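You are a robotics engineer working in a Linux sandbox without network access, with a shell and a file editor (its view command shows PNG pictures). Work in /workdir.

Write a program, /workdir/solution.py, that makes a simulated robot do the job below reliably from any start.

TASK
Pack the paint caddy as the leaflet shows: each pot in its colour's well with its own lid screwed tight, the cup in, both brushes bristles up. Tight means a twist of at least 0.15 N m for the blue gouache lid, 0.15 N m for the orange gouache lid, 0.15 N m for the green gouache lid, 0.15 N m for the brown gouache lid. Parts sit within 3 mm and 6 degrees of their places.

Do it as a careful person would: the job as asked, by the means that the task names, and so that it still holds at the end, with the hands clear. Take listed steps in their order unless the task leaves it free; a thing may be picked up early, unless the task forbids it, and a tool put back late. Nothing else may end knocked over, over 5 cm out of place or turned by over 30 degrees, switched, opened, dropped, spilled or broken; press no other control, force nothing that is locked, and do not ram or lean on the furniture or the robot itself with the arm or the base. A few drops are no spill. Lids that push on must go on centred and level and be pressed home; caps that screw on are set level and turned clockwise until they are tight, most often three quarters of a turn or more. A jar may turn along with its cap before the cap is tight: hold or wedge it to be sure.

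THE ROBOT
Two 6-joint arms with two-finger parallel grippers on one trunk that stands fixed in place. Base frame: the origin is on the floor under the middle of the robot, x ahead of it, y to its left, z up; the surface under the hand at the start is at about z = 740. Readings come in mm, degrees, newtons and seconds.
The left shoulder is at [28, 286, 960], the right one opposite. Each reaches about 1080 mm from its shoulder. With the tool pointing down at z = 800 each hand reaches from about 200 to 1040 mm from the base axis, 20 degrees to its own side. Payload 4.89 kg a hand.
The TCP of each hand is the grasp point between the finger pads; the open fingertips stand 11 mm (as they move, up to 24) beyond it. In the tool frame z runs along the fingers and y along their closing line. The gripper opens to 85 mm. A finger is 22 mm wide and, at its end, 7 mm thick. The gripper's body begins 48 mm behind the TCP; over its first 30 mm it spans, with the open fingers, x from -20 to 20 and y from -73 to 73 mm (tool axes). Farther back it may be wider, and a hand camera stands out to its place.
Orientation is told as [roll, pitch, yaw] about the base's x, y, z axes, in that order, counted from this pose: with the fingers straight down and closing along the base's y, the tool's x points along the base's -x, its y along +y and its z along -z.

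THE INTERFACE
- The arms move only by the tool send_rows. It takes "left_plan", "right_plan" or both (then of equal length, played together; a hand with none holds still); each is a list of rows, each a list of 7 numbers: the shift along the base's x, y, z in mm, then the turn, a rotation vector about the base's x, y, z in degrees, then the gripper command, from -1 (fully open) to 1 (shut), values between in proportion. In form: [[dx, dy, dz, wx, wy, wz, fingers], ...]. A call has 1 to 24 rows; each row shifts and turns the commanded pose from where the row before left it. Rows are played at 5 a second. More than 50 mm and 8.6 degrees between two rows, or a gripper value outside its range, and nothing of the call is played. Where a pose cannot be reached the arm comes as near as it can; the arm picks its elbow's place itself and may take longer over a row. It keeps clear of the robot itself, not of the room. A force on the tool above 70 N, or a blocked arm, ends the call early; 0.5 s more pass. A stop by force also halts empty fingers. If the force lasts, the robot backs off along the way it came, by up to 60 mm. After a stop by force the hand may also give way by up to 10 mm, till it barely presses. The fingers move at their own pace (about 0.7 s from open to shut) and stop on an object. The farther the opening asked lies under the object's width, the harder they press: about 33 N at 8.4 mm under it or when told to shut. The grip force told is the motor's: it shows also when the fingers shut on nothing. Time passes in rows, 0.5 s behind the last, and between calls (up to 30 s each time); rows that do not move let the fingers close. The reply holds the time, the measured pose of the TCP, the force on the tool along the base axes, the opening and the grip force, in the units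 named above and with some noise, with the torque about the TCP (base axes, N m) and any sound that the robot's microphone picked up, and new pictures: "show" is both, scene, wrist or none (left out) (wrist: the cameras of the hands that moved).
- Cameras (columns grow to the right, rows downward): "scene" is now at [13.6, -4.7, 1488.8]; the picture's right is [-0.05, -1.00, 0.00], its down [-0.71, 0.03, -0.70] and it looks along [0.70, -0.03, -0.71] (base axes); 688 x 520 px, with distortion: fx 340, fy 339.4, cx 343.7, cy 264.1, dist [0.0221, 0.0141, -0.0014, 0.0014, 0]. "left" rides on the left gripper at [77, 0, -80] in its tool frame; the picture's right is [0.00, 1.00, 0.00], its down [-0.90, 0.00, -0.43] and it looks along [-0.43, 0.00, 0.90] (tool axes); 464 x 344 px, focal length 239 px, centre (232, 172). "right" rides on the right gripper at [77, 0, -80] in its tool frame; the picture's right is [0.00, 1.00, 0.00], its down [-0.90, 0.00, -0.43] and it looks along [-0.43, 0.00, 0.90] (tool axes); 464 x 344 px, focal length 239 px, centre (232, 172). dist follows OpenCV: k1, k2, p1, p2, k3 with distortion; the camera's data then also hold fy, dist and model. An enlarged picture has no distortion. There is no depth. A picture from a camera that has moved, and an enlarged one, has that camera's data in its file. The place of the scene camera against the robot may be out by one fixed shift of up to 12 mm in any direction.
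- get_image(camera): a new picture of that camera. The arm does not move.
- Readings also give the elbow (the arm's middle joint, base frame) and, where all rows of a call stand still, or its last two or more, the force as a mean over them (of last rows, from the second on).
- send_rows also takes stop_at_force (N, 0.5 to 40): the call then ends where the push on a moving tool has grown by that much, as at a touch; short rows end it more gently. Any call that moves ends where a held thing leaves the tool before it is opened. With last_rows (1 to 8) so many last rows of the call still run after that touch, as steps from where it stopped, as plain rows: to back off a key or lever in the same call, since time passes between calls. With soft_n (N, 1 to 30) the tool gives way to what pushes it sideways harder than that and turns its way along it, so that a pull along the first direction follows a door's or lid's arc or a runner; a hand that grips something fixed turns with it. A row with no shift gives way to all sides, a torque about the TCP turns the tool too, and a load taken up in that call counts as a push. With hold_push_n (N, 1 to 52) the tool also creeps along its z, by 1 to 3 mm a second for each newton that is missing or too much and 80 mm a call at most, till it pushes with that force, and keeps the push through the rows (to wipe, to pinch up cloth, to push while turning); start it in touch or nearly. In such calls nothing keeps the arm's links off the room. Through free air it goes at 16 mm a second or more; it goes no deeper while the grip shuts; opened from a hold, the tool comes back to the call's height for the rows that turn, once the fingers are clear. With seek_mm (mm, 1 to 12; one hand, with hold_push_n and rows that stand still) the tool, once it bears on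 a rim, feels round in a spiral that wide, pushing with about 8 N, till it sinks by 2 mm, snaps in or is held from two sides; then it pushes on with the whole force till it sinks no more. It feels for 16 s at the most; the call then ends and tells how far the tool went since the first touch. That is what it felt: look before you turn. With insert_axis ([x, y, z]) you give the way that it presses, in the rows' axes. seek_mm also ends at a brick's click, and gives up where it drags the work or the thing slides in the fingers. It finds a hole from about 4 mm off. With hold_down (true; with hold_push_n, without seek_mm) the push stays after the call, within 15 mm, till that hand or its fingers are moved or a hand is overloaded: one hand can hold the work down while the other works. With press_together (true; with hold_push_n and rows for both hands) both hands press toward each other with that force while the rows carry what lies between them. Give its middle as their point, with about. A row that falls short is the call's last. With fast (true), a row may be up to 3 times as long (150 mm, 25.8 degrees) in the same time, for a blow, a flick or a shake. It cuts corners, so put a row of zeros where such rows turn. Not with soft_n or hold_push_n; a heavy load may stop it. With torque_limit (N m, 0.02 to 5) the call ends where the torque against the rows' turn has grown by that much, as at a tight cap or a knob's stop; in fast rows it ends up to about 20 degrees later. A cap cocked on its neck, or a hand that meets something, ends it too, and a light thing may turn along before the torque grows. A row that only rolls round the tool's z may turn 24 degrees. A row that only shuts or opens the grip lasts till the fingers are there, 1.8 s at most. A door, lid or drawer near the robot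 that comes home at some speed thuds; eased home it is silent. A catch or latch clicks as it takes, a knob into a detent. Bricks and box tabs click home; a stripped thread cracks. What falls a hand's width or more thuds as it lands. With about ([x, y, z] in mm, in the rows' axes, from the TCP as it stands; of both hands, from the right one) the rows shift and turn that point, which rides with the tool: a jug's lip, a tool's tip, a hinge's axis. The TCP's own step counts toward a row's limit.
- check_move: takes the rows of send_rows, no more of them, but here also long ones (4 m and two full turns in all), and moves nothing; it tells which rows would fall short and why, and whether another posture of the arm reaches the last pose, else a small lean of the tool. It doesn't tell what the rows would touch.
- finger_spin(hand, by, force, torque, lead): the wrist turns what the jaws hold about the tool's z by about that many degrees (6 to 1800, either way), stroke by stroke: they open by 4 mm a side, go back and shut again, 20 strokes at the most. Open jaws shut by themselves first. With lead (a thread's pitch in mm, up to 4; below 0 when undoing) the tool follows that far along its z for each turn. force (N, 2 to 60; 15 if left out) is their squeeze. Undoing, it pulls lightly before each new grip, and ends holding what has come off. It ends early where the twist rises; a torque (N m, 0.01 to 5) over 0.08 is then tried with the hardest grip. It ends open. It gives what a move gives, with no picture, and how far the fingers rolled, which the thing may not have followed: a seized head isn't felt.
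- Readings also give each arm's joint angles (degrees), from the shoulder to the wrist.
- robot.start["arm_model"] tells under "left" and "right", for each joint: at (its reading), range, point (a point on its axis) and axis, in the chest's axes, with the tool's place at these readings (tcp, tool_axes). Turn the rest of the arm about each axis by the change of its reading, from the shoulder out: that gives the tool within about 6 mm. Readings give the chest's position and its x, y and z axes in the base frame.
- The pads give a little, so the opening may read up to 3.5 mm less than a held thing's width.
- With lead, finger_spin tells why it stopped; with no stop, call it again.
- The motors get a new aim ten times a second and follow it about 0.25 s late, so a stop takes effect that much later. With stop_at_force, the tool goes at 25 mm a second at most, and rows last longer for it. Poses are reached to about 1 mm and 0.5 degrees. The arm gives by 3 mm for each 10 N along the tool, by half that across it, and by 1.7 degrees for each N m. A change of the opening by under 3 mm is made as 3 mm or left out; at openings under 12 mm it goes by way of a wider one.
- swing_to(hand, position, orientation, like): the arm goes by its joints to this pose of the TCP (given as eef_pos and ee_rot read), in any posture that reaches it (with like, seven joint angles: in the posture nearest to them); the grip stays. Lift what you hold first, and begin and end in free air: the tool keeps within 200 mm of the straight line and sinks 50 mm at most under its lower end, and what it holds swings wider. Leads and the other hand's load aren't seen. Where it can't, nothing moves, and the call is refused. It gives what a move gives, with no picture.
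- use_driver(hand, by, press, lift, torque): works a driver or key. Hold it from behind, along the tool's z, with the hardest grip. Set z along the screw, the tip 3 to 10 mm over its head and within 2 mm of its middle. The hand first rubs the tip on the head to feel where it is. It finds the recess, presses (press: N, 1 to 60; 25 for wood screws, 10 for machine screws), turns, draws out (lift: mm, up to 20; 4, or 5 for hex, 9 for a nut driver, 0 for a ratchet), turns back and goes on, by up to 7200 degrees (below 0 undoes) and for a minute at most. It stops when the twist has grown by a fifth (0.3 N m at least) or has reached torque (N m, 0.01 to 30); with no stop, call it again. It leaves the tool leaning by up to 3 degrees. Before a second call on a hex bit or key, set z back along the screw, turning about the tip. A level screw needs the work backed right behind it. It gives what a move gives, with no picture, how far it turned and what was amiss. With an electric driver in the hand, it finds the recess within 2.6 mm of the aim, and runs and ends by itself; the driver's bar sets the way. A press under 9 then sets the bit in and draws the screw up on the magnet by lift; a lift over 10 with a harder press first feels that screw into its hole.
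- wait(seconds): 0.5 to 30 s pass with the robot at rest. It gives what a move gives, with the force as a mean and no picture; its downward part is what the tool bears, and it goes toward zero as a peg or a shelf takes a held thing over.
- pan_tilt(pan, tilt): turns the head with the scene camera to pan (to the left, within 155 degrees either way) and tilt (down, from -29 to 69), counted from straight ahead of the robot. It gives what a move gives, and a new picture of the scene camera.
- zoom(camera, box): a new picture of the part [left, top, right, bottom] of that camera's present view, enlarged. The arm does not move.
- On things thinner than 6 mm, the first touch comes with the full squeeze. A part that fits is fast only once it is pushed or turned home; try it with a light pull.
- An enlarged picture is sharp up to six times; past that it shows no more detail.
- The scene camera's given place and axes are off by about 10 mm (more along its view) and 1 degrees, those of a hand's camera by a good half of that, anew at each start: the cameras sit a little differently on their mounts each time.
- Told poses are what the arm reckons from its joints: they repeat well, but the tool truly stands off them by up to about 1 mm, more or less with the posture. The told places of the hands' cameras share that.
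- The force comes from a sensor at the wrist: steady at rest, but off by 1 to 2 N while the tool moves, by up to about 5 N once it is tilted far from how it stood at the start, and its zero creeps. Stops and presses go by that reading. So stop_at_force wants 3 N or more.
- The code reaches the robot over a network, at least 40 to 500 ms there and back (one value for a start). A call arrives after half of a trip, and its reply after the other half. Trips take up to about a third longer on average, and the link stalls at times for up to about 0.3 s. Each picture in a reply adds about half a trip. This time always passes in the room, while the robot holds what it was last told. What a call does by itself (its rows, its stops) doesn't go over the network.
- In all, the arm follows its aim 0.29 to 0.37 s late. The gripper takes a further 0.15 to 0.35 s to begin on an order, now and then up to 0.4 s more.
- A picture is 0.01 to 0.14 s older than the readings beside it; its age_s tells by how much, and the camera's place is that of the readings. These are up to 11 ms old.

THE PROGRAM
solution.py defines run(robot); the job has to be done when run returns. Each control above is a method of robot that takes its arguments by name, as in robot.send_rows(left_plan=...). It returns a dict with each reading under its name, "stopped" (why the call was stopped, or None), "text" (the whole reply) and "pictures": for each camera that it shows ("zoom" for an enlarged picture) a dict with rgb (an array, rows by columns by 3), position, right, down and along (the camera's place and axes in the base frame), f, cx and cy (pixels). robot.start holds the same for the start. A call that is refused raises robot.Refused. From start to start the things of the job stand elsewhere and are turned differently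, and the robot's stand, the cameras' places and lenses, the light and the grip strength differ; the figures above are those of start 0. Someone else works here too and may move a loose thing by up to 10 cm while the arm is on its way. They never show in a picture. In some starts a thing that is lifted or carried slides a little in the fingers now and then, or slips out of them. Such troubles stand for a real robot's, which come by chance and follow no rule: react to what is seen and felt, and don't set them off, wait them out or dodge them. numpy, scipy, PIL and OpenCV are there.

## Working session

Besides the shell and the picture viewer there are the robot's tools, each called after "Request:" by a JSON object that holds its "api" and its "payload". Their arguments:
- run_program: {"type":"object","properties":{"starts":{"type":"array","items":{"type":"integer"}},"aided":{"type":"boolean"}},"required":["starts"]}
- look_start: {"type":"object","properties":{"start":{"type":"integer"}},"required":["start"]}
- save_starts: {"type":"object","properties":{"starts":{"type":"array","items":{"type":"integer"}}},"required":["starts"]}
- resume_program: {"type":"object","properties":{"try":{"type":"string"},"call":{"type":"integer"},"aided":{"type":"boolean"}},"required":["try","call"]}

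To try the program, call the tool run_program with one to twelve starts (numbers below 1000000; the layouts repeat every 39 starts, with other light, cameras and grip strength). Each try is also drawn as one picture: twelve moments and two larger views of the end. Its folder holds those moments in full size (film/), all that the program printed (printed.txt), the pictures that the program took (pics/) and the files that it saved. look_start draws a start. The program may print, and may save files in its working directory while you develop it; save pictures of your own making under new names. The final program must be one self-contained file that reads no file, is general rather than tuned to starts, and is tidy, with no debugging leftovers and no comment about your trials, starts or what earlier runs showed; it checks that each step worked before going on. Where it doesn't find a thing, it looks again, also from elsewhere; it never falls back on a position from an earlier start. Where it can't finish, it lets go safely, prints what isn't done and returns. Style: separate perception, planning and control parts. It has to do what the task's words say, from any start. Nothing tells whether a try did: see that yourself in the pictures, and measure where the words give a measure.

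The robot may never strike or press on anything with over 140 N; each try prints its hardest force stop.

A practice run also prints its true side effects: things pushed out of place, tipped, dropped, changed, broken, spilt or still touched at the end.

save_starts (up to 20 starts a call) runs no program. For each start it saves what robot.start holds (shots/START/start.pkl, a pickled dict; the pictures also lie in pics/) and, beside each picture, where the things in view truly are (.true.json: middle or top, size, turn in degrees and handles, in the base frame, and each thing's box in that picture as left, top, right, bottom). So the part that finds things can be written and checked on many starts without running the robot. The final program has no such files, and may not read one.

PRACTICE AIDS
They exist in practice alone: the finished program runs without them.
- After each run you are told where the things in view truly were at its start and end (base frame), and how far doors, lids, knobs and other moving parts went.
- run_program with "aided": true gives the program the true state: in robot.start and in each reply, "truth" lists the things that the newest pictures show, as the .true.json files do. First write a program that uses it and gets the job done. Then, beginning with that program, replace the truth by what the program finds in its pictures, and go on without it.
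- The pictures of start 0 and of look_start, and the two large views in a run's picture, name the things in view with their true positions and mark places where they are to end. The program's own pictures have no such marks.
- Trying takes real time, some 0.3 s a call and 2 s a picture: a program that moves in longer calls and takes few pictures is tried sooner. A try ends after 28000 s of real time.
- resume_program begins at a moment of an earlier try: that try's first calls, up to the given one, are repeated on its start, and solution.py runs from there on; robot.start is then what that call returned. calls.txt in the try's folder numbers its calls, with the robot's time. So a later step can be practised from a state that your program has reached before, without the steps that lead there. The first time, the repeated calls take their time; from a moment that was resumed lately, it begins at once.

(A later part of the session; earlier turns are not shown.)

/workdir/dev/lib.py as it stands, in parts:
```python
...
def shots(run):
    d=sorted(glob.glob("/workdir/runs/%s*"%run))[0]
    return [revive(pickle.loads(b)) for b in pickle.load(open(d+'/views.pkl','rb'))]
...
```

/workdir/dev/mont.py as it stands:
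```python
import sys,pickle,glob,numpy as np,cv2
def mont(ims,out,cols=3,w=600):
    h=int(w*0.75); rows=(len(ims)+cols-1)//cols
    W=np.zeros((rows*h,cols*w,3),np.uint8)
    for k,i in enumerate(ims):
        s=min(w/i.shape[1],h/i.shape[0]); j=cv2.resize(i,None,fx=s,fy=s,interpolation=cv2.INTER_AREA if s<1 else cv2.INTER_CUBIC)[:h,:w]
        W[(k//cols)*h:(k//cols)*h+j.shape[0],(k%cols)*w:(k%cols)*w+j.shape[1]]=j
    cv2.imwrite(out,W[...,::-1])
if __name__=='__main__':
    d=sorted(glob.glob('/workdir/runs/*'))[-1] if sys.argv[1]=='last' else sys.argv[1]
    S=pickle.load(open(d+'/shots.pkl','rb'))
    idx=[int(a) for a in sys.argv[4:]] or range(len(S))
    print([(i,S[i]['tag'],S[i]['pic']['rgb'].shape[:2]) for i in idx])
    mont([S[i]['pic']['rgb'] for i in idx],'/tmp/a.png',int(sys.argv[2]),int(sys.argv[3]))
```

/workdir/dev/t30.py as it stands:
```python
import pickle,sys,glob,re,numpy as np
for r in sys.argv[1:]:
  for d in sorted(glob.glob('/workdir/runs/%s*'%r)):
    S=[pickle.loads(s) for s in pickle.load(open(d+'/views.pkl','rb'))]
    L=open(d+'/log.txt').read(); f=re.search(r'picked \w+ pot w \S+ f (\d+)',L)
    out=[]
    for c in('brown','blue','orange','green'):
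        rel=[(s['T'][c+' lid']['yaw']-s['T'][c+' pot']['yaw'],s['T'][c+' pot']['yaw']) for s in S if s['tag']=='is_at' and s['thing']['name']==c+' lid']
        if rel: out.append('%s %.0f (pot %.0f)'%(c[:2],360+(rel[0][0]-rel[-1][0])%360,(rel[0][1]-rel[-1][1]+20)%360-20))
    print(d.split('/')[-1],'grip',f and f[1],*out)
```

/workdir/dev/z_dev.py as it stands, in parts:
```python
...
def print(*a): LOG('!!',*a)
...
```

Request:
{"api": "run_program", "payload": {"starts": [0,6,27,2], "aided": true}}

```text
start 0: the program ran to its end; ended at 709 s after 365 calls; force stops 0; side effects: none; picture: runs/024_start0/film.png
truly, at the start (base frame, mm): wooden paint caddy middle [773.0, -76.0, 758.0], turned -88.0 degrees; blue gouache pot middle [622.0, 118.0, 765.0], turned 51.0 degrees; orange gouache pot middle [935.0, 47.0, 765.0], turned -99.0 degrees; green gouache pot middle [877.0, 119.0, 777.0], turned 4.0 degrees; brown gouache pot middle [866.0, 230.0, 777.0], turned -20.0 degrees; white brush cup middle [714.0, 274.0, 775.0], turned -91.0 degrees; thick stencil brush middle [863.0, -265.0, 770.0], turned -90.0 degrees; thin stencil brush middle [863.0, -325.0, 768.0], turned -90.0 degrees; blue gouache lid middle [732.0, -306.0, 758.0], turned 126.0 degrees; orange gouache lid middle [874.0, -404.0, 758.0], turned 44.0 degrees; green gouache lid middle [575.0, -25.0, 746.0], turned 82.0 degrees; brown gouache lid middle [596.0, -380.0, 746.0], turned -61.0 degrees; paint pot ware board middle [825.0, 210.0, 746.0], turned -90.0 degrees; lid ware board middle [825.0, -360.0, 753.0], turned -90.0 degrees
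truly, at the end (base frame, mm): wooden paint caddy middle [774.0, -76.0, 758.0], turned -88.0 degrees; blue gouache pot middle [733.0, 1.0, 771.0], turned 35.0 degrees; orange gouache pot middle [735.0, -76.0, 771.0], turned -125.0 degrees; green gouache pot middle [739.0, -155.0, 771.0], turned -27.0 degrees; brown gouache pot middle [809.0, 5.0, 771.0], turned -52.0 degrees; white brush cup middle [813.0, -74.0, 769.0], turned -136.0 degrees; thick stencil brush middle [815.0, -135.0, 804.0], turned -75.0 degrees; thin stencil brush middle [816.0, -175.0, 804.0], turned -46.0 degrees; blue gouache lid middle [733.0, 1.0, 793.0], turned -52.0 degrees; orange gouache lid middle [735.0, -76.0, 793.0], turned -140.0 degrees; green gouache lid middle [739.0, -155.0, 793.0], turned -123.0 degrees; brown gouache lid middle [809.0, 5.0, 793.0], turned 136.0 degrees
1 troubles;  365  708 !! The caddy is packed. clock 708 calls 365

start 6: the program ran to its end; ended at 870 s after 374 calls; force stops 0; side effects: none; picture: runs/024_start6/film.png
truly, at the start (base frame, mm): wooden paint caddy middle [824.0, -82.0, 758.0], turned -89.0 degrees; blue gouache pot middle [854.0, 142.0, 777.0], turned 59.0 degrees; orange gouache pot middle [930.0, 279.0, 777.0], turned 100.0 degrees; green gouache pot middle [689.0, -49.0, 765.0], turned 125.0 degrees; brown gouache pot middle [662.0, -148.0, 765.0], turned -162.0 degrees; white brush cup middle [683.0, 129.0, 763.0], turned -139.0 degrees; thick stencil brush middle [900.0, -277.0, 770.0], turned -91.0 degrees; thin stencil brush middle [899.0, -337.0, 768.0], turned -91.0 degrees; blue gouache lid middle [870.0, -474.0, 758.0], turned -94.0 degrees; orange gouache lid middle [714.0, -501.0, 756.0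], turned -7.0 degrees; green gouache lid middle [775.0, -249.0, 758.0], turned -10.0 degrees; brown gouache lid middle [889.0, -385.0, 758.0], turned -155.0 degrees
truly, at the end (base frame, mm): wooden paint caddy middle [825.0, -81.0, 758.0], turned -89.0 degrees; blue gouache pot middle [786.0, -4.0, 771.0], turned -99.0 degrees; orange gouache pot middle [786.0, -81.0, 771.0], turned 33.0 degrees; green gouache pot middle [788.0, -160.0, 771.0], turned 111.0 degrees; brown gouache pot middle [864.0, -3.0, 771.0], turned 167.0 degrees; white brush cup middle [864.0, -81.0, 769.0], turned -111.0 degrees; thick stencil brush middle [864.0, -141.0, 804.0], turned -79.0 degrees; thin stencil brush middle [864.0, -181.0, 804.0], turned -30.0 degrees; blue gouache lid middle [786.0, -4.0, 793.0], turned -43.0 degrees; orange gouache lid middle [786.0, -81.0, 793.0], turned -112.0 degrees; green gouache lid middle [788.0, -160.0, 793.0], turned 81.0 degrees; brown gouache lid middle [864.0, -3.0, 793.0], turned 16.0 degrees
1 troubles;  374  865 !! The caddy is packed. clock 865 calls 374

start 27: the program ran to its end; ended at 878 s after 368 calls; force stops 0; side effects: none; picture: runs/024_start27/film.png
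truly, at the start (base frame, mm): wooden paint caddy middle [815.0, -18.0, 758.0], turned -90.0 degrees; blue gouache pot middle [678.0, 111.0, 765.0], turned 115.0 degrees; orange gouache pot middle [806.0, 359.0, 777.0], turned -50.0 degrees; green gouache pot middle [809.0, 278.0, 777.0], turned -131.0 degrees; brown gouache pot middle [1019.0, 232.0, 777.0], turned -18.0 degrees; white brush cup middle [908.0, 225.0, 775.0], turned -119.0 degrees; thick stencil brush middle [909.0, -222.0, 770.0], turned -95.0 degrees; thin stencil brush middle [904.0, -282.0, 768.0], turned -95.0 degrees; blue gouache lid middle [806.0, -338.0, 758.0], turned 66.0 degrees; orange gouache lid middle [824.0, -418.0, 758.0], turned 2.0 degrees; green gouache lid middle [965.0, -45.0, 746.0], turned -42.0 degrees; brown gouache lid middle [897.0, -426.0, 758.0], turned -118.0 degrees; lid ware board middle [863.0, -313.0, 753.0], turned -95.0 degrees; paint pot ware board middle [875.0, 260.0, 746.0], turned -90.0 degrees
truly, at the end (base frame, mm): wooden paint caddy middle [816.0, -19.0, 758.0], turned -90.0 degrees; blue gouache pot middle [778.0, 61.0, 771.0], turned 92.0 degrees; orange gouache pot middle [778.0, -20.0, 771.0], turned -165.0 degrees; green gouache pot middle [778.0, -96.0, 771.0], turned 158.0 degrees; brown gouache pot middle [857.0, 59.0, 771.0], turned -28.0 degrees; white brush cup middle [855.0, -18.0, 769.0], turned -164.0 degrees; thick stencil brush middle [855.0, -79.0, 804.0], turned -74.0 degrees; thin stencil brush middle [855.0, -119.0, 804.0], turned -30.0 degrees; blue gouache lid middle [778.0, 61.0, 793.0], turned -107.0 degrees; orange gouache lid middle [778.0, -20.0, 793.0], turned 173.0 degrees; green gouache lid middle [778.0, -96.0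, 793.0], turned 97.0 degrees; brown gouache lid middle [857.0, 59.0, 793.0], turned 101.0 degrees
1 troubles;  368  872 !! The caddy is packed. clock 872 calls 368

start 2: the program ran to its end; ended at 1109 s after 561 calls; force stops 0; side effects: none; picture: runs/024_start2/film.png
truly, at the start (base frame, mm): wooden paint caddy middle [875.0, -75.0, 758.0], turned -90.0 degrees; blue gouache pot middle [699.0, 289.0, 761.0], turned 87.0 degrees; orange gouache pot middle [854.0, 292.0, 777.0], turned -25.0 degrees; green gouache pot middle [731.0, 151.0, 765.0], turned 149.0 degrees; brown gouache pot middle [957.0, 216.0, 777.0], turned -177.0 degrees; white brush cup middle [999.0, -72.0, 763.0], turned -52.0 degrees; thick stencil brush middle [963.0, -265.0, 770.0], turned -90.0 degrees; thin stencil brush middle [963.0, -325.0, 768.0], turned -90.0 degrees; blue gouache lid middle [700.0, -134.0, 746.0], turned -55.0 degrees; orange gouache lid middle [767.0, -346.0, 758.0], turned -180.0 degrees; green gouache lid middle [685.0, -371.0, 746.0], turned -127.0 degrees; brown gouache lid middle [1002.0, -175.0, 746.0], turned 23.0 degrees; lid ware board middle [925.0, -360.0, 753.0], turned -90.0 degrees; paint pot ware board middle [913.0, 210.0, 746.0], turned -90.0 degrees
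truly, at the end (base frame, mm): wooden paint caddy middle [876.0, -74.0, 758.0], turned -90.0 degrees; blue gouache pot middle [838.0, 2.0, 771.0], turned -152.0 degrees; orange gouache pot middle [837.0, -73.0, 771.0], turned -94.0 degrees; green gouache pot middle [836.0, -152.0, 771.0], turned -177.0 degrees; brown gouache pot middle [916.0, 4.0, 771.0], turned -90.0 degrees; white brush cup middle [916.0, -75.0, 769.0], turned 23.0 degrees; thick stencil brush middle [915.0, -134.0, 804.0], turned -70.0 degrees; thin stencil brush middle [914.0, -175.0, 804.0], turned -14.0 degrees; blue gouache lid middle [838.0, 2.0, 793.0], turned 111.0 degrees; orange gouache lid middle [837.0, -73.0, 793.0], turned -11.0 degrees; green gouache lid middle [836.0, -152.0, 793.0], turned 78.0 degrees; brown gouache lid middle [916.0, 4.0, 793.0], turned 154.0 degrees
5 troubles;  561 1108 !! The caddy is packed. clock 1108 calls 561
```

```bash
cd /workdir/dev && cat lg.py lg2.py z_dev.py; for s in 0 6 27 2; do echo == $s; grep -n -i "trouble" ../runs/024_start$s/printed.txt | head -12; done
```

```text
"""prints the notable lines of run logs"""
import sys,glob,re
def notable(l):
    if 'STOP' in l and 'left the tool' in l: return False
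    if any(w in l for w in('!!','STOP','SOUND','seek','None','survey','Trace','Error','insert False','DROP')): return not l.strip().endswith('missing []') and 'packed' not in l
    v=[[float(x) for x in m.split()] for m in re.findall(r'\[([-\d. ]+)\]',l)]
    if 'brush' in l and (' look ' in l or 'is_at' in l): return max(map(abs,v[0][:3]))>6.5
    if ' look ' in l or ' examine ' in l or ' held ' in l or ' is_at ' in l:
        e=v[0]
        if len(e)==5 and (max(map(abs,e[:2]))>2.6 or abs(e[2])>3 or abs(e[3]-e[4])>(6 if 'is_at' in l else 3)): return True
        if len(v)>1 and (max(map(abs,v[1][:3]))>(6 if 'brush' in l else 2.5) or v[1][3]>3): return True
    if 'socket' in l: return max(map(abs,v[0]))>2
    if 'lower short' in l: return abs(float(l.split('short')[1].split()[0]))>2
    return False
for r in sys.argv[1:]:
  for d in sorted(glob.glob('/workdir/runs/%s*'%r)):
    try: L=open(d+'/log.txt').read().split('\n')
    except OSError: print(d,'no log'); continue
    tw=[];cur=[]
    for l in L:
        m=re.search(r'twist (-?\d+)/(\d+) push (\d+) (\w+)',l)
        if m:
            cur.append(m)
            if m[4]=='True' and int(m[3])>10: tw.append('%d+%s'%(sum(int(x[1]) for x in cur if int(x[3])==10),'+'.join(x[1] for x in cur if int(x[3])>10))); cur=[]
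    f=re.search(r'picked \w+ pot w \S+ f (\d+)','\n'.join(L))
    print('==',d.split('/')[-1],L[-2][:60],'| grip',f and f[1],'turns',*tw)
    for l in L:
        if l and notable(l): print(re.sub(' +',' ',l)[:170])
"""one line per drop: what came of it"""
import sys,glob,re
for r in sys.argv[1:]:
  for d in sorted(glob.glob('/workdir/runs/%s*'%r)):
    L=open(d+'/log.txt').read().split('\n'); print('==',d.split('/')[-1],L[-2][:70]); out=[]; prev=None
    for l in L:
        l=re.sub(' +',' ',l.strip()); n=l.split(' ')[0]; x=None
        if 'DROP' in l: x='\n'+n+' DROP '+l.split('DROP ')[1]
        elif 'left the tool' in l and '!!' in l: x='\n'+n+' REAL DROP'
        elif '!!' in l and 'injected' not in l and 'packed' not in l: x=n+' '+l.split('!! ')[1].replace('Trouble: ','!').replace('the ','')[:45]
        elif 'examine' in l:
            v=re.findall(r'\[([-\d. ]+)\]',l); nm=l.split('examine ')[1].split(' [')[0].replace(' None','')
            if v: v=[float(a) for a in v[0].split()]; x='ex %s e%.0f t%.0f/%.0f'%(nm,max(map(abs,v[:3])),v[3],v[-1])
            else: x='ex %s None'%nm
        elif 'insert False' in l: x=n+' insertFalse'
        elif 'STOP' in l and 'left the tool' not in l: x=n+' '+l[l.index('STOP'):][:70]
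        elif 'Error' in l: x=l
        if x and x==prev: out[-1]+='+'
        elif x: out.append(x)
        prev=x or prev
    print(' | '.join(out))


import pickle, time, traceback
def _tn(n): return n.replace(' gouache','').replace(' stencil','').replace('white brush ','')
class Tap:
    def __init__(s,r): s.r=r; s.T={}; s.clock=0; s.verbose=False; s.note(r.start)
    def note(s,rep):
        s.T.update({_tn(t['name']):t for t in rep.get('truth') or []}); s.clock=rep.get('clock',s.clock)
    def __getattr__(s,k):
        f=getattr(s.r,k)
        if not callable(f) or k=='Refused': return f
        def g(**a):
            rep=f(**a); s.note(rep); s.last=rep; s.n=s.__dict__.get('n',0)+1
            if rep.get('stopped') and 'stop_at_force' not in a and 'torque_limit' not in a: LOG('   STOP',rep['stopped'][:120])
            if 'seek_mm' in a: LOG('   seek:',[l for l in rep['text'].split('\n') if 'felt' in l or 'seek' in l or 'sank' in l][:2] or rep['text'][:200])
            for l in rep.get('text','').split('\n'):
                if any(w in l for w in('thud','crack','heard','sound')): LOG('   SOUND',l[:100])
            return rep
        return g
TAP=None; LINES=[]; SHOTS=[]
def LOG(*a):
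    LINES.append('%4d %4.0f '%(TAP.__dict__.get('n',0),TAP.clock)+' '.join(np.array2string(np.round(x,1),separator=' ',suppress_small=True) if isinstance(x,np.ndarray) else '%.2f'%x if isinstance(x,float) else str(x) for x in a))
def err(t):
    if t is None: return 'None'
    q=TAP.T.get(t.name)
    return np.append(t.centre-q['centre'],[t.tilt,q['tilt']]) if q else np.append(t.centre,t.tilt)
def hook(cls,name,after):
    f=getattr(cls,name)
    def g(self,*a,**k):
        r=f(self,*a,**k); after(self,r,*a,**k); return r
    setattr(cls,name,g)
def plain(o):
    if isinstance(o,Camera): return {'__c':'Camera','name':o.name,'error':o.error,'gains':o.gains}
    if isinstance(o,Thing): return {'__c':'Thing','name':o.name,'centre':o.centre.copy(),'axis':o.axis.copy()}
    if isinstance(o,View): return {'__c':'View',**{k:plain(v) for k,v in o.__dict__.items() if k not in('tone','maps')}}
    if isinstance(o,(World,Box,HandState)): return {'__c':type(o).__name__,**{k:plain(v) for k,v in o.__dict__.items()}}
    if isinstance(o,dict): return {k:plain(v) for k,v in o.items()}
    if isinstance(o,(list,tuple)): return [plain(v) for v in o]
    return o
def keep(tag,self,view,**k):
    SHOTS.append(pickle.dumps(plain(dict(tag=tag,n=TAP.n,view=view,world=self.world,T=TAP.T,**k))))
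_last=[None]; _score=[0]; _refine=refine
def refine(*a,**k):
    r=_refine(*a,**k); _score[0]=r[0]; return r
hook(Eyes,'close_up',lambda s,r,*a:_last.__setitem__(0,r))
hook(Sight,'closer_look',lambda s,r,arm,t:(LOG('look',t.name,arm.side[0],err(r)),keep('look',s,_last[0],thing=t,seen=r)))
hook(Sight,'is_at',lambda s,r,t,arm=None:(LOG('is_at',t.name,arm.side[0] if arm else 's',err(r),'score %.2f'%_score[0]),keep('is_at',s,_last[0],thing=t,seen=r)))
hook(Sight,'held',lambda s,r,v,tool,load:(LOG('held',err(r),'slip',np.append(r.centre-load.moved(tool).centre,angle_between(r.axis,load.moved(tool).axis)) if r else ''),keep('held',s,v,thing=load.moved(tool),seen=r)))
hook(Sight,'examine',lambda s,r,views,n,p:(LOG('examine',n,err(r)),[keep('examine',s,v,name=n,point=p,thing=r,seen=r) for v in views]))
hook(Sight,'socket',lambda s,r,v,n:LOG('socket',r.centre-s.world.place(n).centre if r else None))
hook(Sight,'survey',lambda s,r,names,tiles:names and LOG('survey',names if len(names)<9 else 'all','missing',[n for n in names if n not in s.world.things],*[(n,err(t).round(0).tolist()) for n,t in s.world.things.items() if n in names and (n not in TAP.T or np.abs(err(t)[:3]).max()>3.5)]))
hook(Arm,'pick',lambda s,r,t,g,o:LOG('picked',t.name,'w %.1f f %.0f lean %.0f'%(s.opening,s.read('finger_force'),180-angle_between(s.load.axis,UP))))
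hook(Arm,'lower',lambda s,r,f,a:LOG('lower short %.1f'%r,'F',s.force-s.idle_force))
hook(Arm,'insert',lambda s,r,f,d,**k:LOG('insert',r,(s.pose-f)[:3,3]))
hook(Arm,'twist',lambda s,r,c,sw,p,t,pace:LOG('twist %.0f/%.0f push %.0f'%(r[0],sw,p),'torque' in r[1],r[1][-70:-40] if 'torque' not in r[1] else '','z %.1f'%s.pose[2,3],s.force-s.idle_force,'T %.2f'%s.read('wrist_torque')[2]))
hook(Job,'calibrate',lambda s,r:LOG('caddy',s.world.caddy[:2,3],yaw_of(s.world.caddy)))
_print=print
def print(*a): LOG('!!',*a)
_run=run
def run(robot):
    global TAP
    TAP=Tap(robot)
    try: _run(TAP)
    except Exception: LOG(traceback.format_exc()[-400:]); _print(LINES[-1][-150:])
    finally:
        open('log.txt','w').write('\n'.join(LINES)+'\n'); pickle.dump(SHOTS,open('views.pkl','wb'))
        _print(sum('!! T' in l for l in LINES),'troubles;',LINES[-1][-80:],'clock %.0f calls %d'%(TAP.clock,TAP.n))
== 0
1:1 troubles;  365  708 !! The caddy is packed. clock 708 calls 365
== 6
1:1 troubles;  374  865 !! The caddy is packed. clock 865 calls 374
== 27
1:1 troubles;  368  872 !! The caddy is packed. clock 872 calls 368
== 2
1:5 troubles;  561 1108 !! The caddy is packed. clock 1108 calls 561
```

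View /workdir/runs/024_start2/film.png

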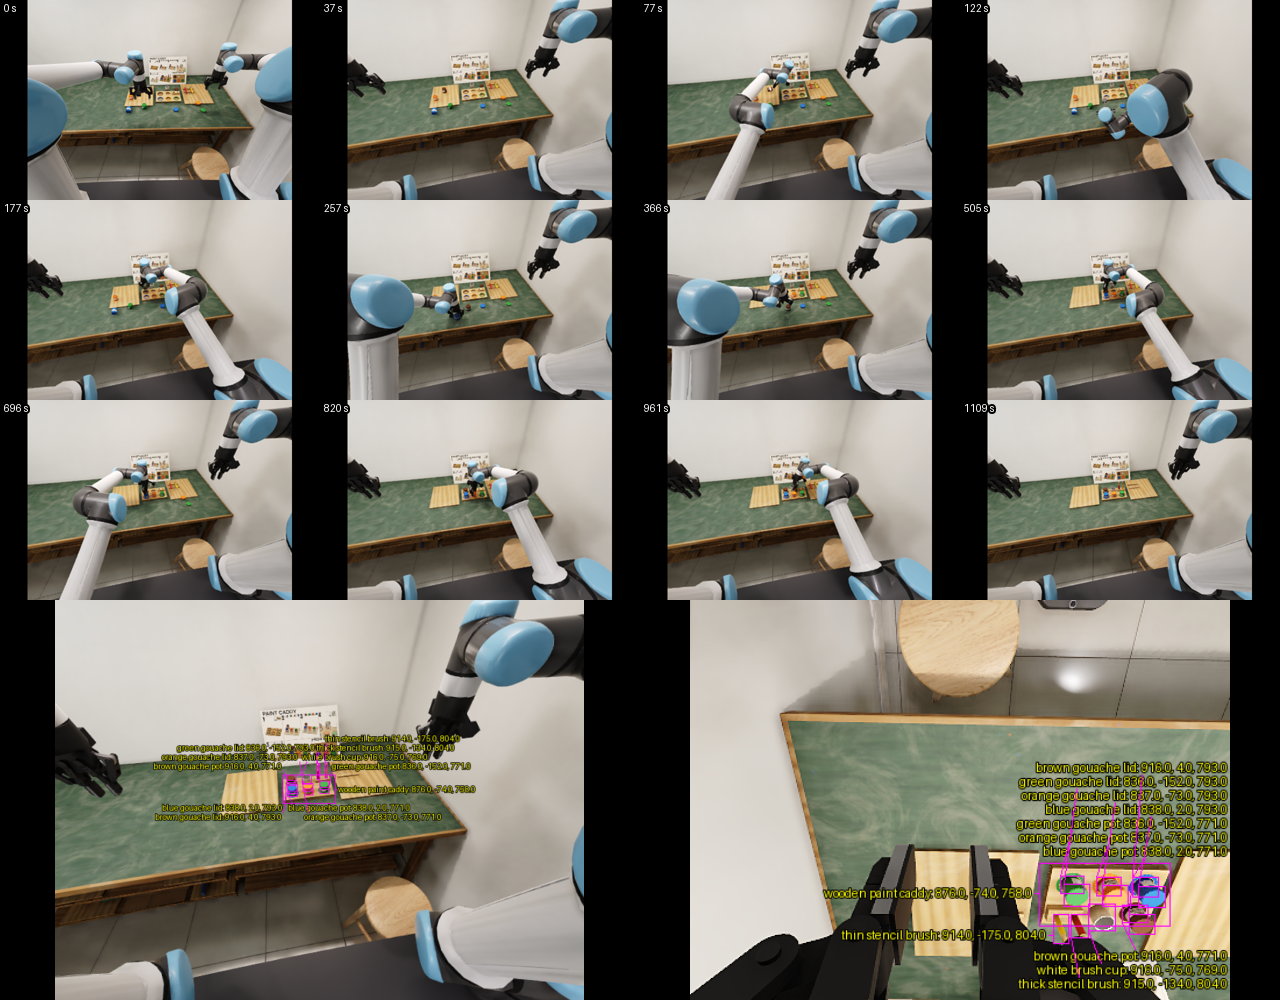

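```bash
cd /workdir/dev && python3 lg.py 024 | head -90; python3 t30.py 024_start2 2>&1 | tail -6
```

```text
== 024_start0  365  708 !! The caddy is packed. | grip 33 turns 542+10 540+15 540+6 544+6
 124 196 is_at brown lid r [ 1.2 -1. 1. 6.2 0. ] score 0.53
 212 402 is_at orange lid r [ 0.3 -0.5 0.1 8. 0. ] score 0.48
== 024_start2  561 1108 !! The caddy is packed. | grip 40 turns 565+36+35+35+36+3 553+18 541+14 532+13
 44 58 !! Trouble: the left hand did not arrive: stopped in row 5 (left hand): the held thing left the tool; the commanded pose is now the measured one
 94 162 lower short 28.6 F [-0.2 -0.1 1.1]
 94 162 insert False [-0.7 -0.1 28.6]
 97 165 held None slip 
 99 169 lower short 28.6 F [ 0. -0.1 1. ]
 99 169 insert False [ 0.2 -0.2 28.6]
 102 172 held [-0.7 0.3 34.1 0.4 1. ] slip [0.3 0.2 6.4 0.3]
 104 176 lower short 34.9 F [ 3.6 1.4 -8.1]
 104 176 insert False [-0.1 0.2 34.9]
 105 177 !! Trouble: the brown pot can't be set down as it is held
 107 180 held [-0.5 -0.2 35. 0.2 2. ] slip [-0.2 0. 0.7 0.1]
 109 184 lower short 33.5 F [ 7. 0.9 -30.7]
 369 717 !! Trouble: the right hand did not arrive: stopped in row 7 (right hand): the held thing left the tool; the commanded pose is now the measured one
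 524 1043 held [-2.1 0.7 2.6 95. 90. ] slip [-1.5 0.3 3.2 5.2]
 524 1043 !! Trouble: the thin brush can't be set down as it is held
== 024_start27  368  872 !! The caddy is packed. | grip 40 turns 531+18 545+27 569+18 559+33
 165 369 is_at blue lid r [ 0.6 -1. 1. 6.4 0. ] score 0.71
 259 621 is_at green lid r [-0.4 -1.6 0.5 6.9 0. ] score 0.45
== 024_start6  374  865 !! The caddy is packed. | grip 26 turns 549+15 703+3 552+20 559+27
 164 352 is_at blue lid r [-0. -0.8 0.9 6.7 0. ] score 0.72
 221 507 is_at orange lid r [ 0.2 -0.9 1.2 6.5 0. ] score 0.62
024_start2 grip 40 br 535 (pot 39) bl 534 (pot 35) or 532 (pot 20) gr 533 (pot 11)
024_start27 grip 40 br 536 (pot 10) bl 540 (pot 23) or 540 (pot 40) gr 540 (pot 41)
```

```bash
cd /workdir/dev && sed -e 's/  */ /g' ../runs/024_start2/log.txt | awk '($1>=36 && $1<=135)' | cut -c1-160; echo ...; sed -e 's/  */ /g' ../runs/024_start2/log.txt | awk '($1>=505)' | cut -c1-160
```

```text
 37 37 survey all missing []
 39 49 look brown pot l [-0.2 0.5 -0.3 0. 0. ]
 43 57 picked brown pot w 42.0 f 40 lean 16
 44 58 STOP stopped in row 5 (left hand): the held thing left the tool; the commanded pose is now the measured one
 44 58 !! Trouble: the left hand did not arrive: stopped in row 5 (left hand): the held thing left the tool; the commanded pose is now the measured one
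 51 65 survey ['brown pot'] missing []
 56 77 examine brown pot [-1.8 -1.8 0. 90. 90. ]
 58 89 look brown pot l [-1.9 0.1 -0.2 90. 90. ]
 62 96 picked brown pot w 41.5 f 41 lean 90
 64 100 held [ 0.5 0.4 -0.8 90.8 90. ] slip [-0.5 0.3 -1.3 0.7]
 66 106 lower short -0.8 F [-0.3 0.5 2.1]
 73 122 look brown pot r [ 0.9 0.8 -0.4 90. 90. ]
 77 129 picked brown pot w 41.5 f 40 lean 45
 80 136 held [1.5 0.6 0.4 0.2 0. ] slip [ 0.5 0.3 -0.5 0.2]
 82 141 lower short -0.3 F [ 0. -0.5 0.9]
 86 147 look brown pot r [ 0.3 0.6 -0.3 0. 0. ]
 90 155 picked brown pot w 41.5 f 41 lean 16
 92 158 held [ 0.4 0.4 -0.4 0.4 0. ] slip [ 0.5 0.2 -0.5 0.3]
 92 158 socket [-0.4 -0.1 -0.3]
 94 162 lower short 28.6 F [-0.2 -0.1 1.1]
 94 162 insert False [-0.7 -0.1 28.6]
 97 165 held None slip 
 97 165 socket [-0.3 -0.1 -0.3]
 99 169 lower short 28.6 F [ 0. -0.1 1. ]
 99 169 insert False [ 0.2 -0.2 28.6]
 102 172 held [-0.7 0.3 34.1 0.4 1. ] slip [0.3 0.2 6.4 0.3]
 102 172 socket [-0.4 0. -0.3]
 104 176 lower short 34.9 F [ 3.6 1.4 -8.1]
 104 176 insert False [-0.1 0.2 34.9]
 105 177 !! Trouble: the brown pot can't be set down as it is held
 107 180 held [-0.5 -0.2 35. 0.2 2. ] slip [-0.2 0. 0.7 0.1]
 109 184 lower short 33.5 F [ 7. 0.9 -30.7]
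 117 191 survey ['brown pot'] missing []
 123 207 examine blue pot [-0.8 -0.9 0. 90. 90. ]
 127 222 look blue pot r [ 0.5 0.5 -0.2 90. 90. ]
 131 230 picked blue pot w 41.2 f 41 lean 45
 134 236 held [ 0.7 0.2 -0.7 0.2 0. ] slip [ 0.3 0.2 -0.7 0.2]
...
 505 1006 picked thick brush w 16.0 f 41 lean 55
 507 1012 held [ 0.5 0.5 -0.5 0.3 0. ] slip [ 0.1 0. -0.2 0.2]
 507 1012 socket [-0.4 -0.1 -0.8]
 509 1019 lower short 0.2 F [0. 0.1 0.6]
 509 1019 insert True [0.5 0.6 0.2]
 512 1023 is_at thick brush r [ 2.3 0.7 -0.8 1.8 0. ] score 0.80
 518 1032 look thin brush r [-0.5 -0.1 0. 90. 90. ]
 522 1040 picked thin brush w 12.0 f 40 lean 90
 524 1043 held [-2.1 0.7 2.6 95. 90. ] slip [-1.5 0.3 3.2 5.2]
 524 1043 !! Trouble: the thin brush can't be set down as it is held
 533 1056 survey ['thin brush'] missing []
 539 1070 examine thin brush [-0.2 -0. 0. 90. 90. ]
 541 1080 look thin brush r [-0.9 -0.2 0.1 90. 90. ]
 545 1088 picked thin brush w 12.0 f 41 lean 45
 547 1094 held [ 1.1 0. -0.7 0.8 0. ] slip [0.2 0.1 0.7 0.8]
 547 1094 socket [-0.4 0.2 -0.1]
 549 1101 lower short 0.0 F [0.3 0.6 1.1]
 549 1101 insert True [0.5 0.2 0. ]
 552 1104 is_at thin brush r [ 2.1 1.8 -3.5 1.9 0. ] score 0.74
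 555 1108 is_at blue lid s [-0.8 0.4 -0.1 4.7 0. ] score 0.63
 556 1108 is_at brown lid s [-0.7 0.4 -1.2 4.6 0. ] score 0.66
 557 1108 is_at cup s [-0.2 0.5 -0.1 0.1 0. ] score 0.81
 558 1108 is_at green lid s [-0.1 0.5 -0.7 4.1 0. ] score 0.64
 559 1108 is_at orange lid s [ 0.4 -0.3 0.3 0.5 0. ] score 0.56
 560 1108 is_at thick brush s [ 0.6 -0.6 0.4 2.9 0. ] score 0.42
 561 1108 is_at thin brush s [1.4 0.1 1.3 1.1 0. ] score 0.44
 561 1108 !! The caddy is packed.
```

```bash
cd /workdir/dev && cat e_ctl.py
```

```text
# ======================================================================================
# Control
# ======================================================================================

COMPLIANCE = 0.3
SEATED, OVERTRAVEL = 2.5, 7.0


class Trouble(Exception):
    """A step did not go as planned; the job looks again and tries anew."""


class Blocked(Trouble):
    """Something is in the way of every grasp."""


class Arm:
    """Moves one hand and keeps its latest readings."""

    def __init__(self, robot, readings, side, world):
        self.robot, self.readings, self.side = robot, readings, side
        self.kin = Kinematics(robot.start, side)
        self.planner = GraspPlanner(self.kin, world)
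        self.fingers = self.command_for(self.opening)
        self.load, self.idle_force = None, self.force

    @staticmethod
    def command_for(opening):
        return float(np.clip(1.0 - 2.0 * opening / FULL_OPENING, -1.0, 1.0))

    def read(self, what):
        return self.readings[self.side + "_" + what]

    @property
    def pose(self):
        rotation = Rotation.from_euler("xyz", self.read("ee_rot"), degrees=True).as_matrix()
        return pose(rotation @ TOOL_DOWN, self.read("eef_pos"))

    @property
    def opening(self):
        return float(self.read("width"))

    @property
    def force(self):
        return np.array(self.read("ft_force"), float)

    @property
    def state(self):
        return HandState(self.pose, self.opening, self.load)

    def play(self, rows, **options):
        """Sends rows of [shift, turn] or [shift, turn, fingers]; tells why they were stopped, if they were."""
        rows = [[float(v) for v in row] + [self.fingers] * (7 - len(row)) for row in rows]
        for first in range(0, len(rows), 24):
            reply = self.robot.send_rows(**{self.side + "_plan": rows[first:first + 24]}, **options)
            self.readings.update(reply)
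            if reply["stopped"]:
                return reply["stopped"]
        return None

    def rest(self, seconds=0.5):
        self.readings.update(self.robot.wait(seconds=seconds))

    def rows_through(self, frames, step, turn_step=8.0):
        """Evenly paced rows from the present pose through the poses."""
        frames = [self.pose] + list(frames)
        turns = Rotation.from_matrix([f[:3, :3] for f in frames])
        places = np.array([f[:3, 3] for f in frames])
        cost = np.maximum(np.linalg.norm(np.diff(places, axis=0), axis=1) / step,
                          np.degrees((turns[1:] * turns[:-1].inv()).magnitude()) / turn_step)
        ticks = np.concatenate([[0.0], np.cumsum(cost + 1e-6)])
        times = np.linspace(0.0, ticks[-1], int(np.ceil(ticks[-1])) + 1)
        turns = Slerp(ticks, turns)(times)
        places = np.column_stack([np.interp(times, ticks, column) for column in places.T])
        return np.hstack([np.diff(places, axis=0), (turns[1:] * turns[:-1].inv()).as_rotvec(degrees=True)]).tolist()

    def move(self, frames, step=40.0, settle=1, **options):
        return self.play(self.rows_through(frames, step) + [[0.0] * 6] * settle, **options)

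    def travel(self, goal, opening=None):
        """Goes to a pose in free air, clear of everything known."""
        if opening is not None:
            self.fingers = self.command_for(opening)
        way = self.planner.route(self.pose, goal, max(self.opening, opening or 0.0), self.load)
        if way is None:
            raise Trouble("no clear way for the %s hand" % self.side)
        stopped = self.move(way, step=32.0 if self.load else 44.0, settle=2)
        if stopped or np.linalg.norm(self.pose[:3, 3] - goal[:3, 3]) > 5.0:
            raise Trouble("the %s hand did not arrive: %s" % (self.side, stopped))

    def park(self):
        goal = pose(TOOL_DOWN, PARK[self.side])
        if np.linalg.norm(self.pose[:3, 3] - goal[:3, 3]) > 10.0:
            try:
                self.travel(goal)
            except Trouble:
                self.nudge(80.0 * UP, step=20.0)
                self.travel(goal)

    def nudge(self, offset, **options):
        return self.move([shifted(self.pose, offset)], **options)

    def set_fingers(self, opening):
        self.fingers = self.command_for(opening)
        self.play([[0.0] * 6] * 3)

    def holds(self, shape):
        return 1.5 * shape.radius < self.opening < 2 * shape.radius + 2.5 and self.read("finger_force") > 5.0

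    def close_on(self, shape):
        """Shuts the fingers on a thing; the thin-walled cup gets a light grip."""
        self.set_fingers(2 * shape.radius - 4.0 if shape is CUP else 0.0)
        if not self.holds(shape):
            self.rest()
        return self.holds(shape)

    def unload(self):
        """Takes the downward push off the tool."""
        push = self.force[2] - self.idle_force[2]
        if push > 2.0:
            self.play([[0.0, 0.0, COMPLIANCE * (push - 1.0), 0.0, 0.0, 0.0], [0.0] * 6])

    def let_go(self, opening):
        self.set_fingers(opening)
        self.load = None

    def withdraw(self):
        """Draws the fingers back along their own line."""
        self.move([backed(self.pose, APPROACH)], step=22.0)

    def reach_for(self, grasp):
        """Goes down to a grasp along the fingers' line; false where they meet something on the way."""
        self.idle_force = self.force
        away = np.linalg.norm(self.pose[:3, 3] - grasp[:3, 3])
        stopped = self.move([backed(grasp, min(away, 50.0))], step=22.0, settle=0)
        stopped = stopped or self.move([grasp], step=5.0, stop_at_force=8.0)
        return not stopped or np.linalg.norm(self.pose[:3, 3] - grasp[:3, 3]) < 2.5

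    def pick(self, thing, grasp, opening):
        if not self.reach_for(grasp):
            self.withdraw()
            raise Trouble("the fingers met something on their way to the " + thing.name)
        if not self.close_on(thing.shape):
            self.let_go(opening)
            self.withdraw()
            raise Trouble("the fingers missed the " + thing.name)
        tool = self.pose
        load = thing.moved(np.linalg.inv(tool))
        self.load = Thing(thing.name, load.centre * [1, 0, 1], load.axis * [1, 0, 1])
        if self.nudge(16.0 * UP, step=8.0) or not self.holds(thing.shape):
            raise Trouble("the %s slipped out" % thing.name)

    def lower(self, frame, above):
        """From that far above the tool's pose, lowers the held thing until it touches; gives how far short it stopped."""
        self.move([shifted(frame, above * UP)], step=15.0, settle=3)
        self.idle_force = self.force
        self.move([shifted(frame, -OVERTRAVEL * UP)], step=3.0, stop_at_force=5.0)
        return float(self.pose[2, 3] - frame[2, 3])

    def insert(self, frame, depth, feel_round):
        """Lowers the held thing into a socket of that depth, and presses it in if it binds; true once it is seated."""
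        short, shape = self.lower(frame, depth + 14.0), self.load.shape
        press = dict(hold_push_n=9.0, insert_axis=[0.0, 0.0, -1.0])
        for options in [press] * 2 + [dict(press, seek_mm=3.0)] * feel_round:
            if SEATED < short < depth + 6.0 and self.holds(shape):
                self.play([[0.0] * 6] * 10, **options)
                short = float(self.pose[2, 3] - frame[2, 3])
        self.unload()
        return 1.0 - OVERTRAVEL < short < max(SEATED, 0.4 * depth) and self.holds(shape)

    def twist(self, centre, sweep, push, torque, pace):
        """Turns clockwise about the plumb line through the centre, pushing down.

        Gives how far it turned, and why it was stopped if it was."""
        options = dict(hold_push_n=push, insert_axis=[0.0, 0.0, -1.0])
        self.play([[0.0] * 6] * 5, **options)
        count = int(np.ceil(abs(sweep) / pace))
        turned, stopped = 0.0, None
        for first in range(0, count, 18):
            start = self.pose
            about = [float(v) for v in (centre - start[:3, 3]) * [1, 1, 0]]
            stopped = self.play([[0.0] * 5 + [-sweep / count]] * min(18, count - first),
                                torque_limit=torque, about=about, **options)
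            turned -= turn_vector(self.pose[:3, :3] @ start[:3, :3].T)[2]
            if stopped:
                break
        return turned, stopped or ""
```

```bash
cd /workdir/dev && sed -n 1,3p ../runs/024_start2/calls.txt | cut -c1-200; awk '$1+0>=90 && $1+0<=112' ../runs/024_start2/calls.txt | cut -c1-330; cat t23.py | head -40
```

```text
1 2.9 s send_rows
2 5.2 s send_rows
3 6.4 s pan_tilt
90 154.8 s send_rows
91 158.0 s send_rows
92 158.0 s get_image
93 160.8 s send_rows
94 161.9 s send_rows
95 163.6 s send_rows
96 164.9 s send_rows
97 164.9 s get_image
98 167.7 s send_rows
99 168.8 s send_rows
100 170.5 s send_rows
101 171.8 s send_rows
102 171.9 s get_image
103 174.6 s send_rows
104 175.8 s send_rows
105 177.4 s send_rows
106 180.2 s send_rows
107 180.2 s get_image
108 183.1 s send_rows
109 184.1 s send_rows
110 185.8 s send_rows
111 187.5 s send_rows
112 191.0 s send_rows
from lib import *
ims=[]
for a in sys.argv[1:]:
    run,ns=a.split(':'); S=shots(run)
    for n in ns.split(','):
      for s in [s for s in S if s['n']==int(n)]:
        v=s['view']; name=s.get('name') or s['thing'].name; q=s['T'][name]; c=v.project(np.array(q['centre'])); h=45*v.scale(np.array(q['centre']))
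        M=np.array([[115/h,0,115-c[0]*115/h],[0,115/h,115-c[1]*115/h]]); im=cv2.warpAffine(v.rgb,M,(230,230),flags=cv2.INTER_CUBIC)
        cv2.putText(im,'%s %s t%d'%(n,v.camera.name[0],q['tilt']),(3,14),0,.5,(255,255,0),1); ims.append(im)
while len(ims)%7: ims.append(np.zeros_like(ims[0]))
cv2.imwrite('/tmp/s.png',np.vstack([np.hstack(ims[i:i+7]) for i in range(0,len(ims),7)])[...,::-1])
```

```bash
cd /workdir/dev && cat > t40.py <<'E'
from lib import *
run,ns=sys.argv[1].split(':'); S=shots(run); ims=[]
for n in ns.split(','):
    for s in [s for s in S if s['n']==int(n)]:
        v=s['view']; im=v.rgb.copy(); name=s.get('name') or s['thing'].name; q=s['T'][name]
        print(n,s['tag'],name,'true',np.round(q['centre'],1),q['tilt'],'model',s['thing'] and s['thing'].centre.round(1),'seen',s['seen'] and s['seen'].centre.round(1), 'tool', getattr(v,'hand',None) and v.hand.__dict__.keys())
        im=cv2.resize(im,(464,344)); cv2.putText(im,n,(3,14),0,.5,(255,255,0),1); ims.append(im)
while len(ims)%2: ims.append(np.zeros_like(ims[0]))
cv2.imwrite('/tmp/s.png',np.vstack([np.hstack(ims[i:i+2]) for i in range(0,len(ims),2)])[...,::-1])
E
PYTHONPATH=. python3 t40.py 024_start2:92,97,102,107
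```

```text
Traceback (most recent call last):
  File "/workdir/dev/t40.py", line 1, in <module>
    from lib import *
  File "/workdir/dev/lib.py", line 2, in <module>
    exec(''.join(open(f).read() for f in sorted(glob.glob('/workdir/dev/[a-e]*_*.py'))))
    ~~~~^^^^^^^^^^^^^^^^^^^^^^^^^^^^^^^^^^^^^^^^^^^^^^^^^^^^^^^^^^^^^^^^^^^^^^^^^^^^^^^^
  File "<string>", line 7, in <module>
ModuleNotFoundError: No module named 'cv2'
```

View /tmp/s.png

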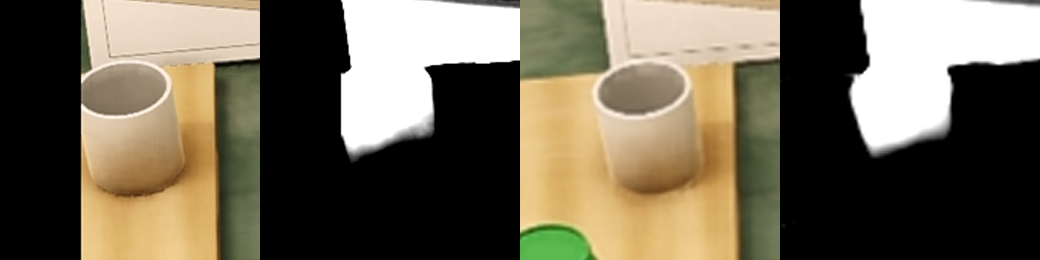

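```bash
cd /workdir/dev && echo $PYTHONPATH; python3 t40.py 024_start2:92,97,102,107
```

```text
92 held brown pot true [915.   3. 835.] 0 model [914.9   3.2 835.1] seen [915.4   3.4 834.6] tool dict_keys(['tool', 'opening', 'load'])
97 held brown pot true [916.   3. 807.] 0 model [914.1   2.8 835.5] seen None tool dict_keys(['tool', 'opening', 'load'])
102 held brown pot true [915.   3. 807.] 1 model [914.1   3.2 834.7] seen [914.3   3.3 841.1] tool dict_keys(['tool', 'opening', 'load'])
107 held brown pot true [683.  -4. 795.] 2 model [682.7  -4.2 829.4] seen [682.5  -4.2 830. ] tool dict_keys(['tool', 'opening', 'load'])
```

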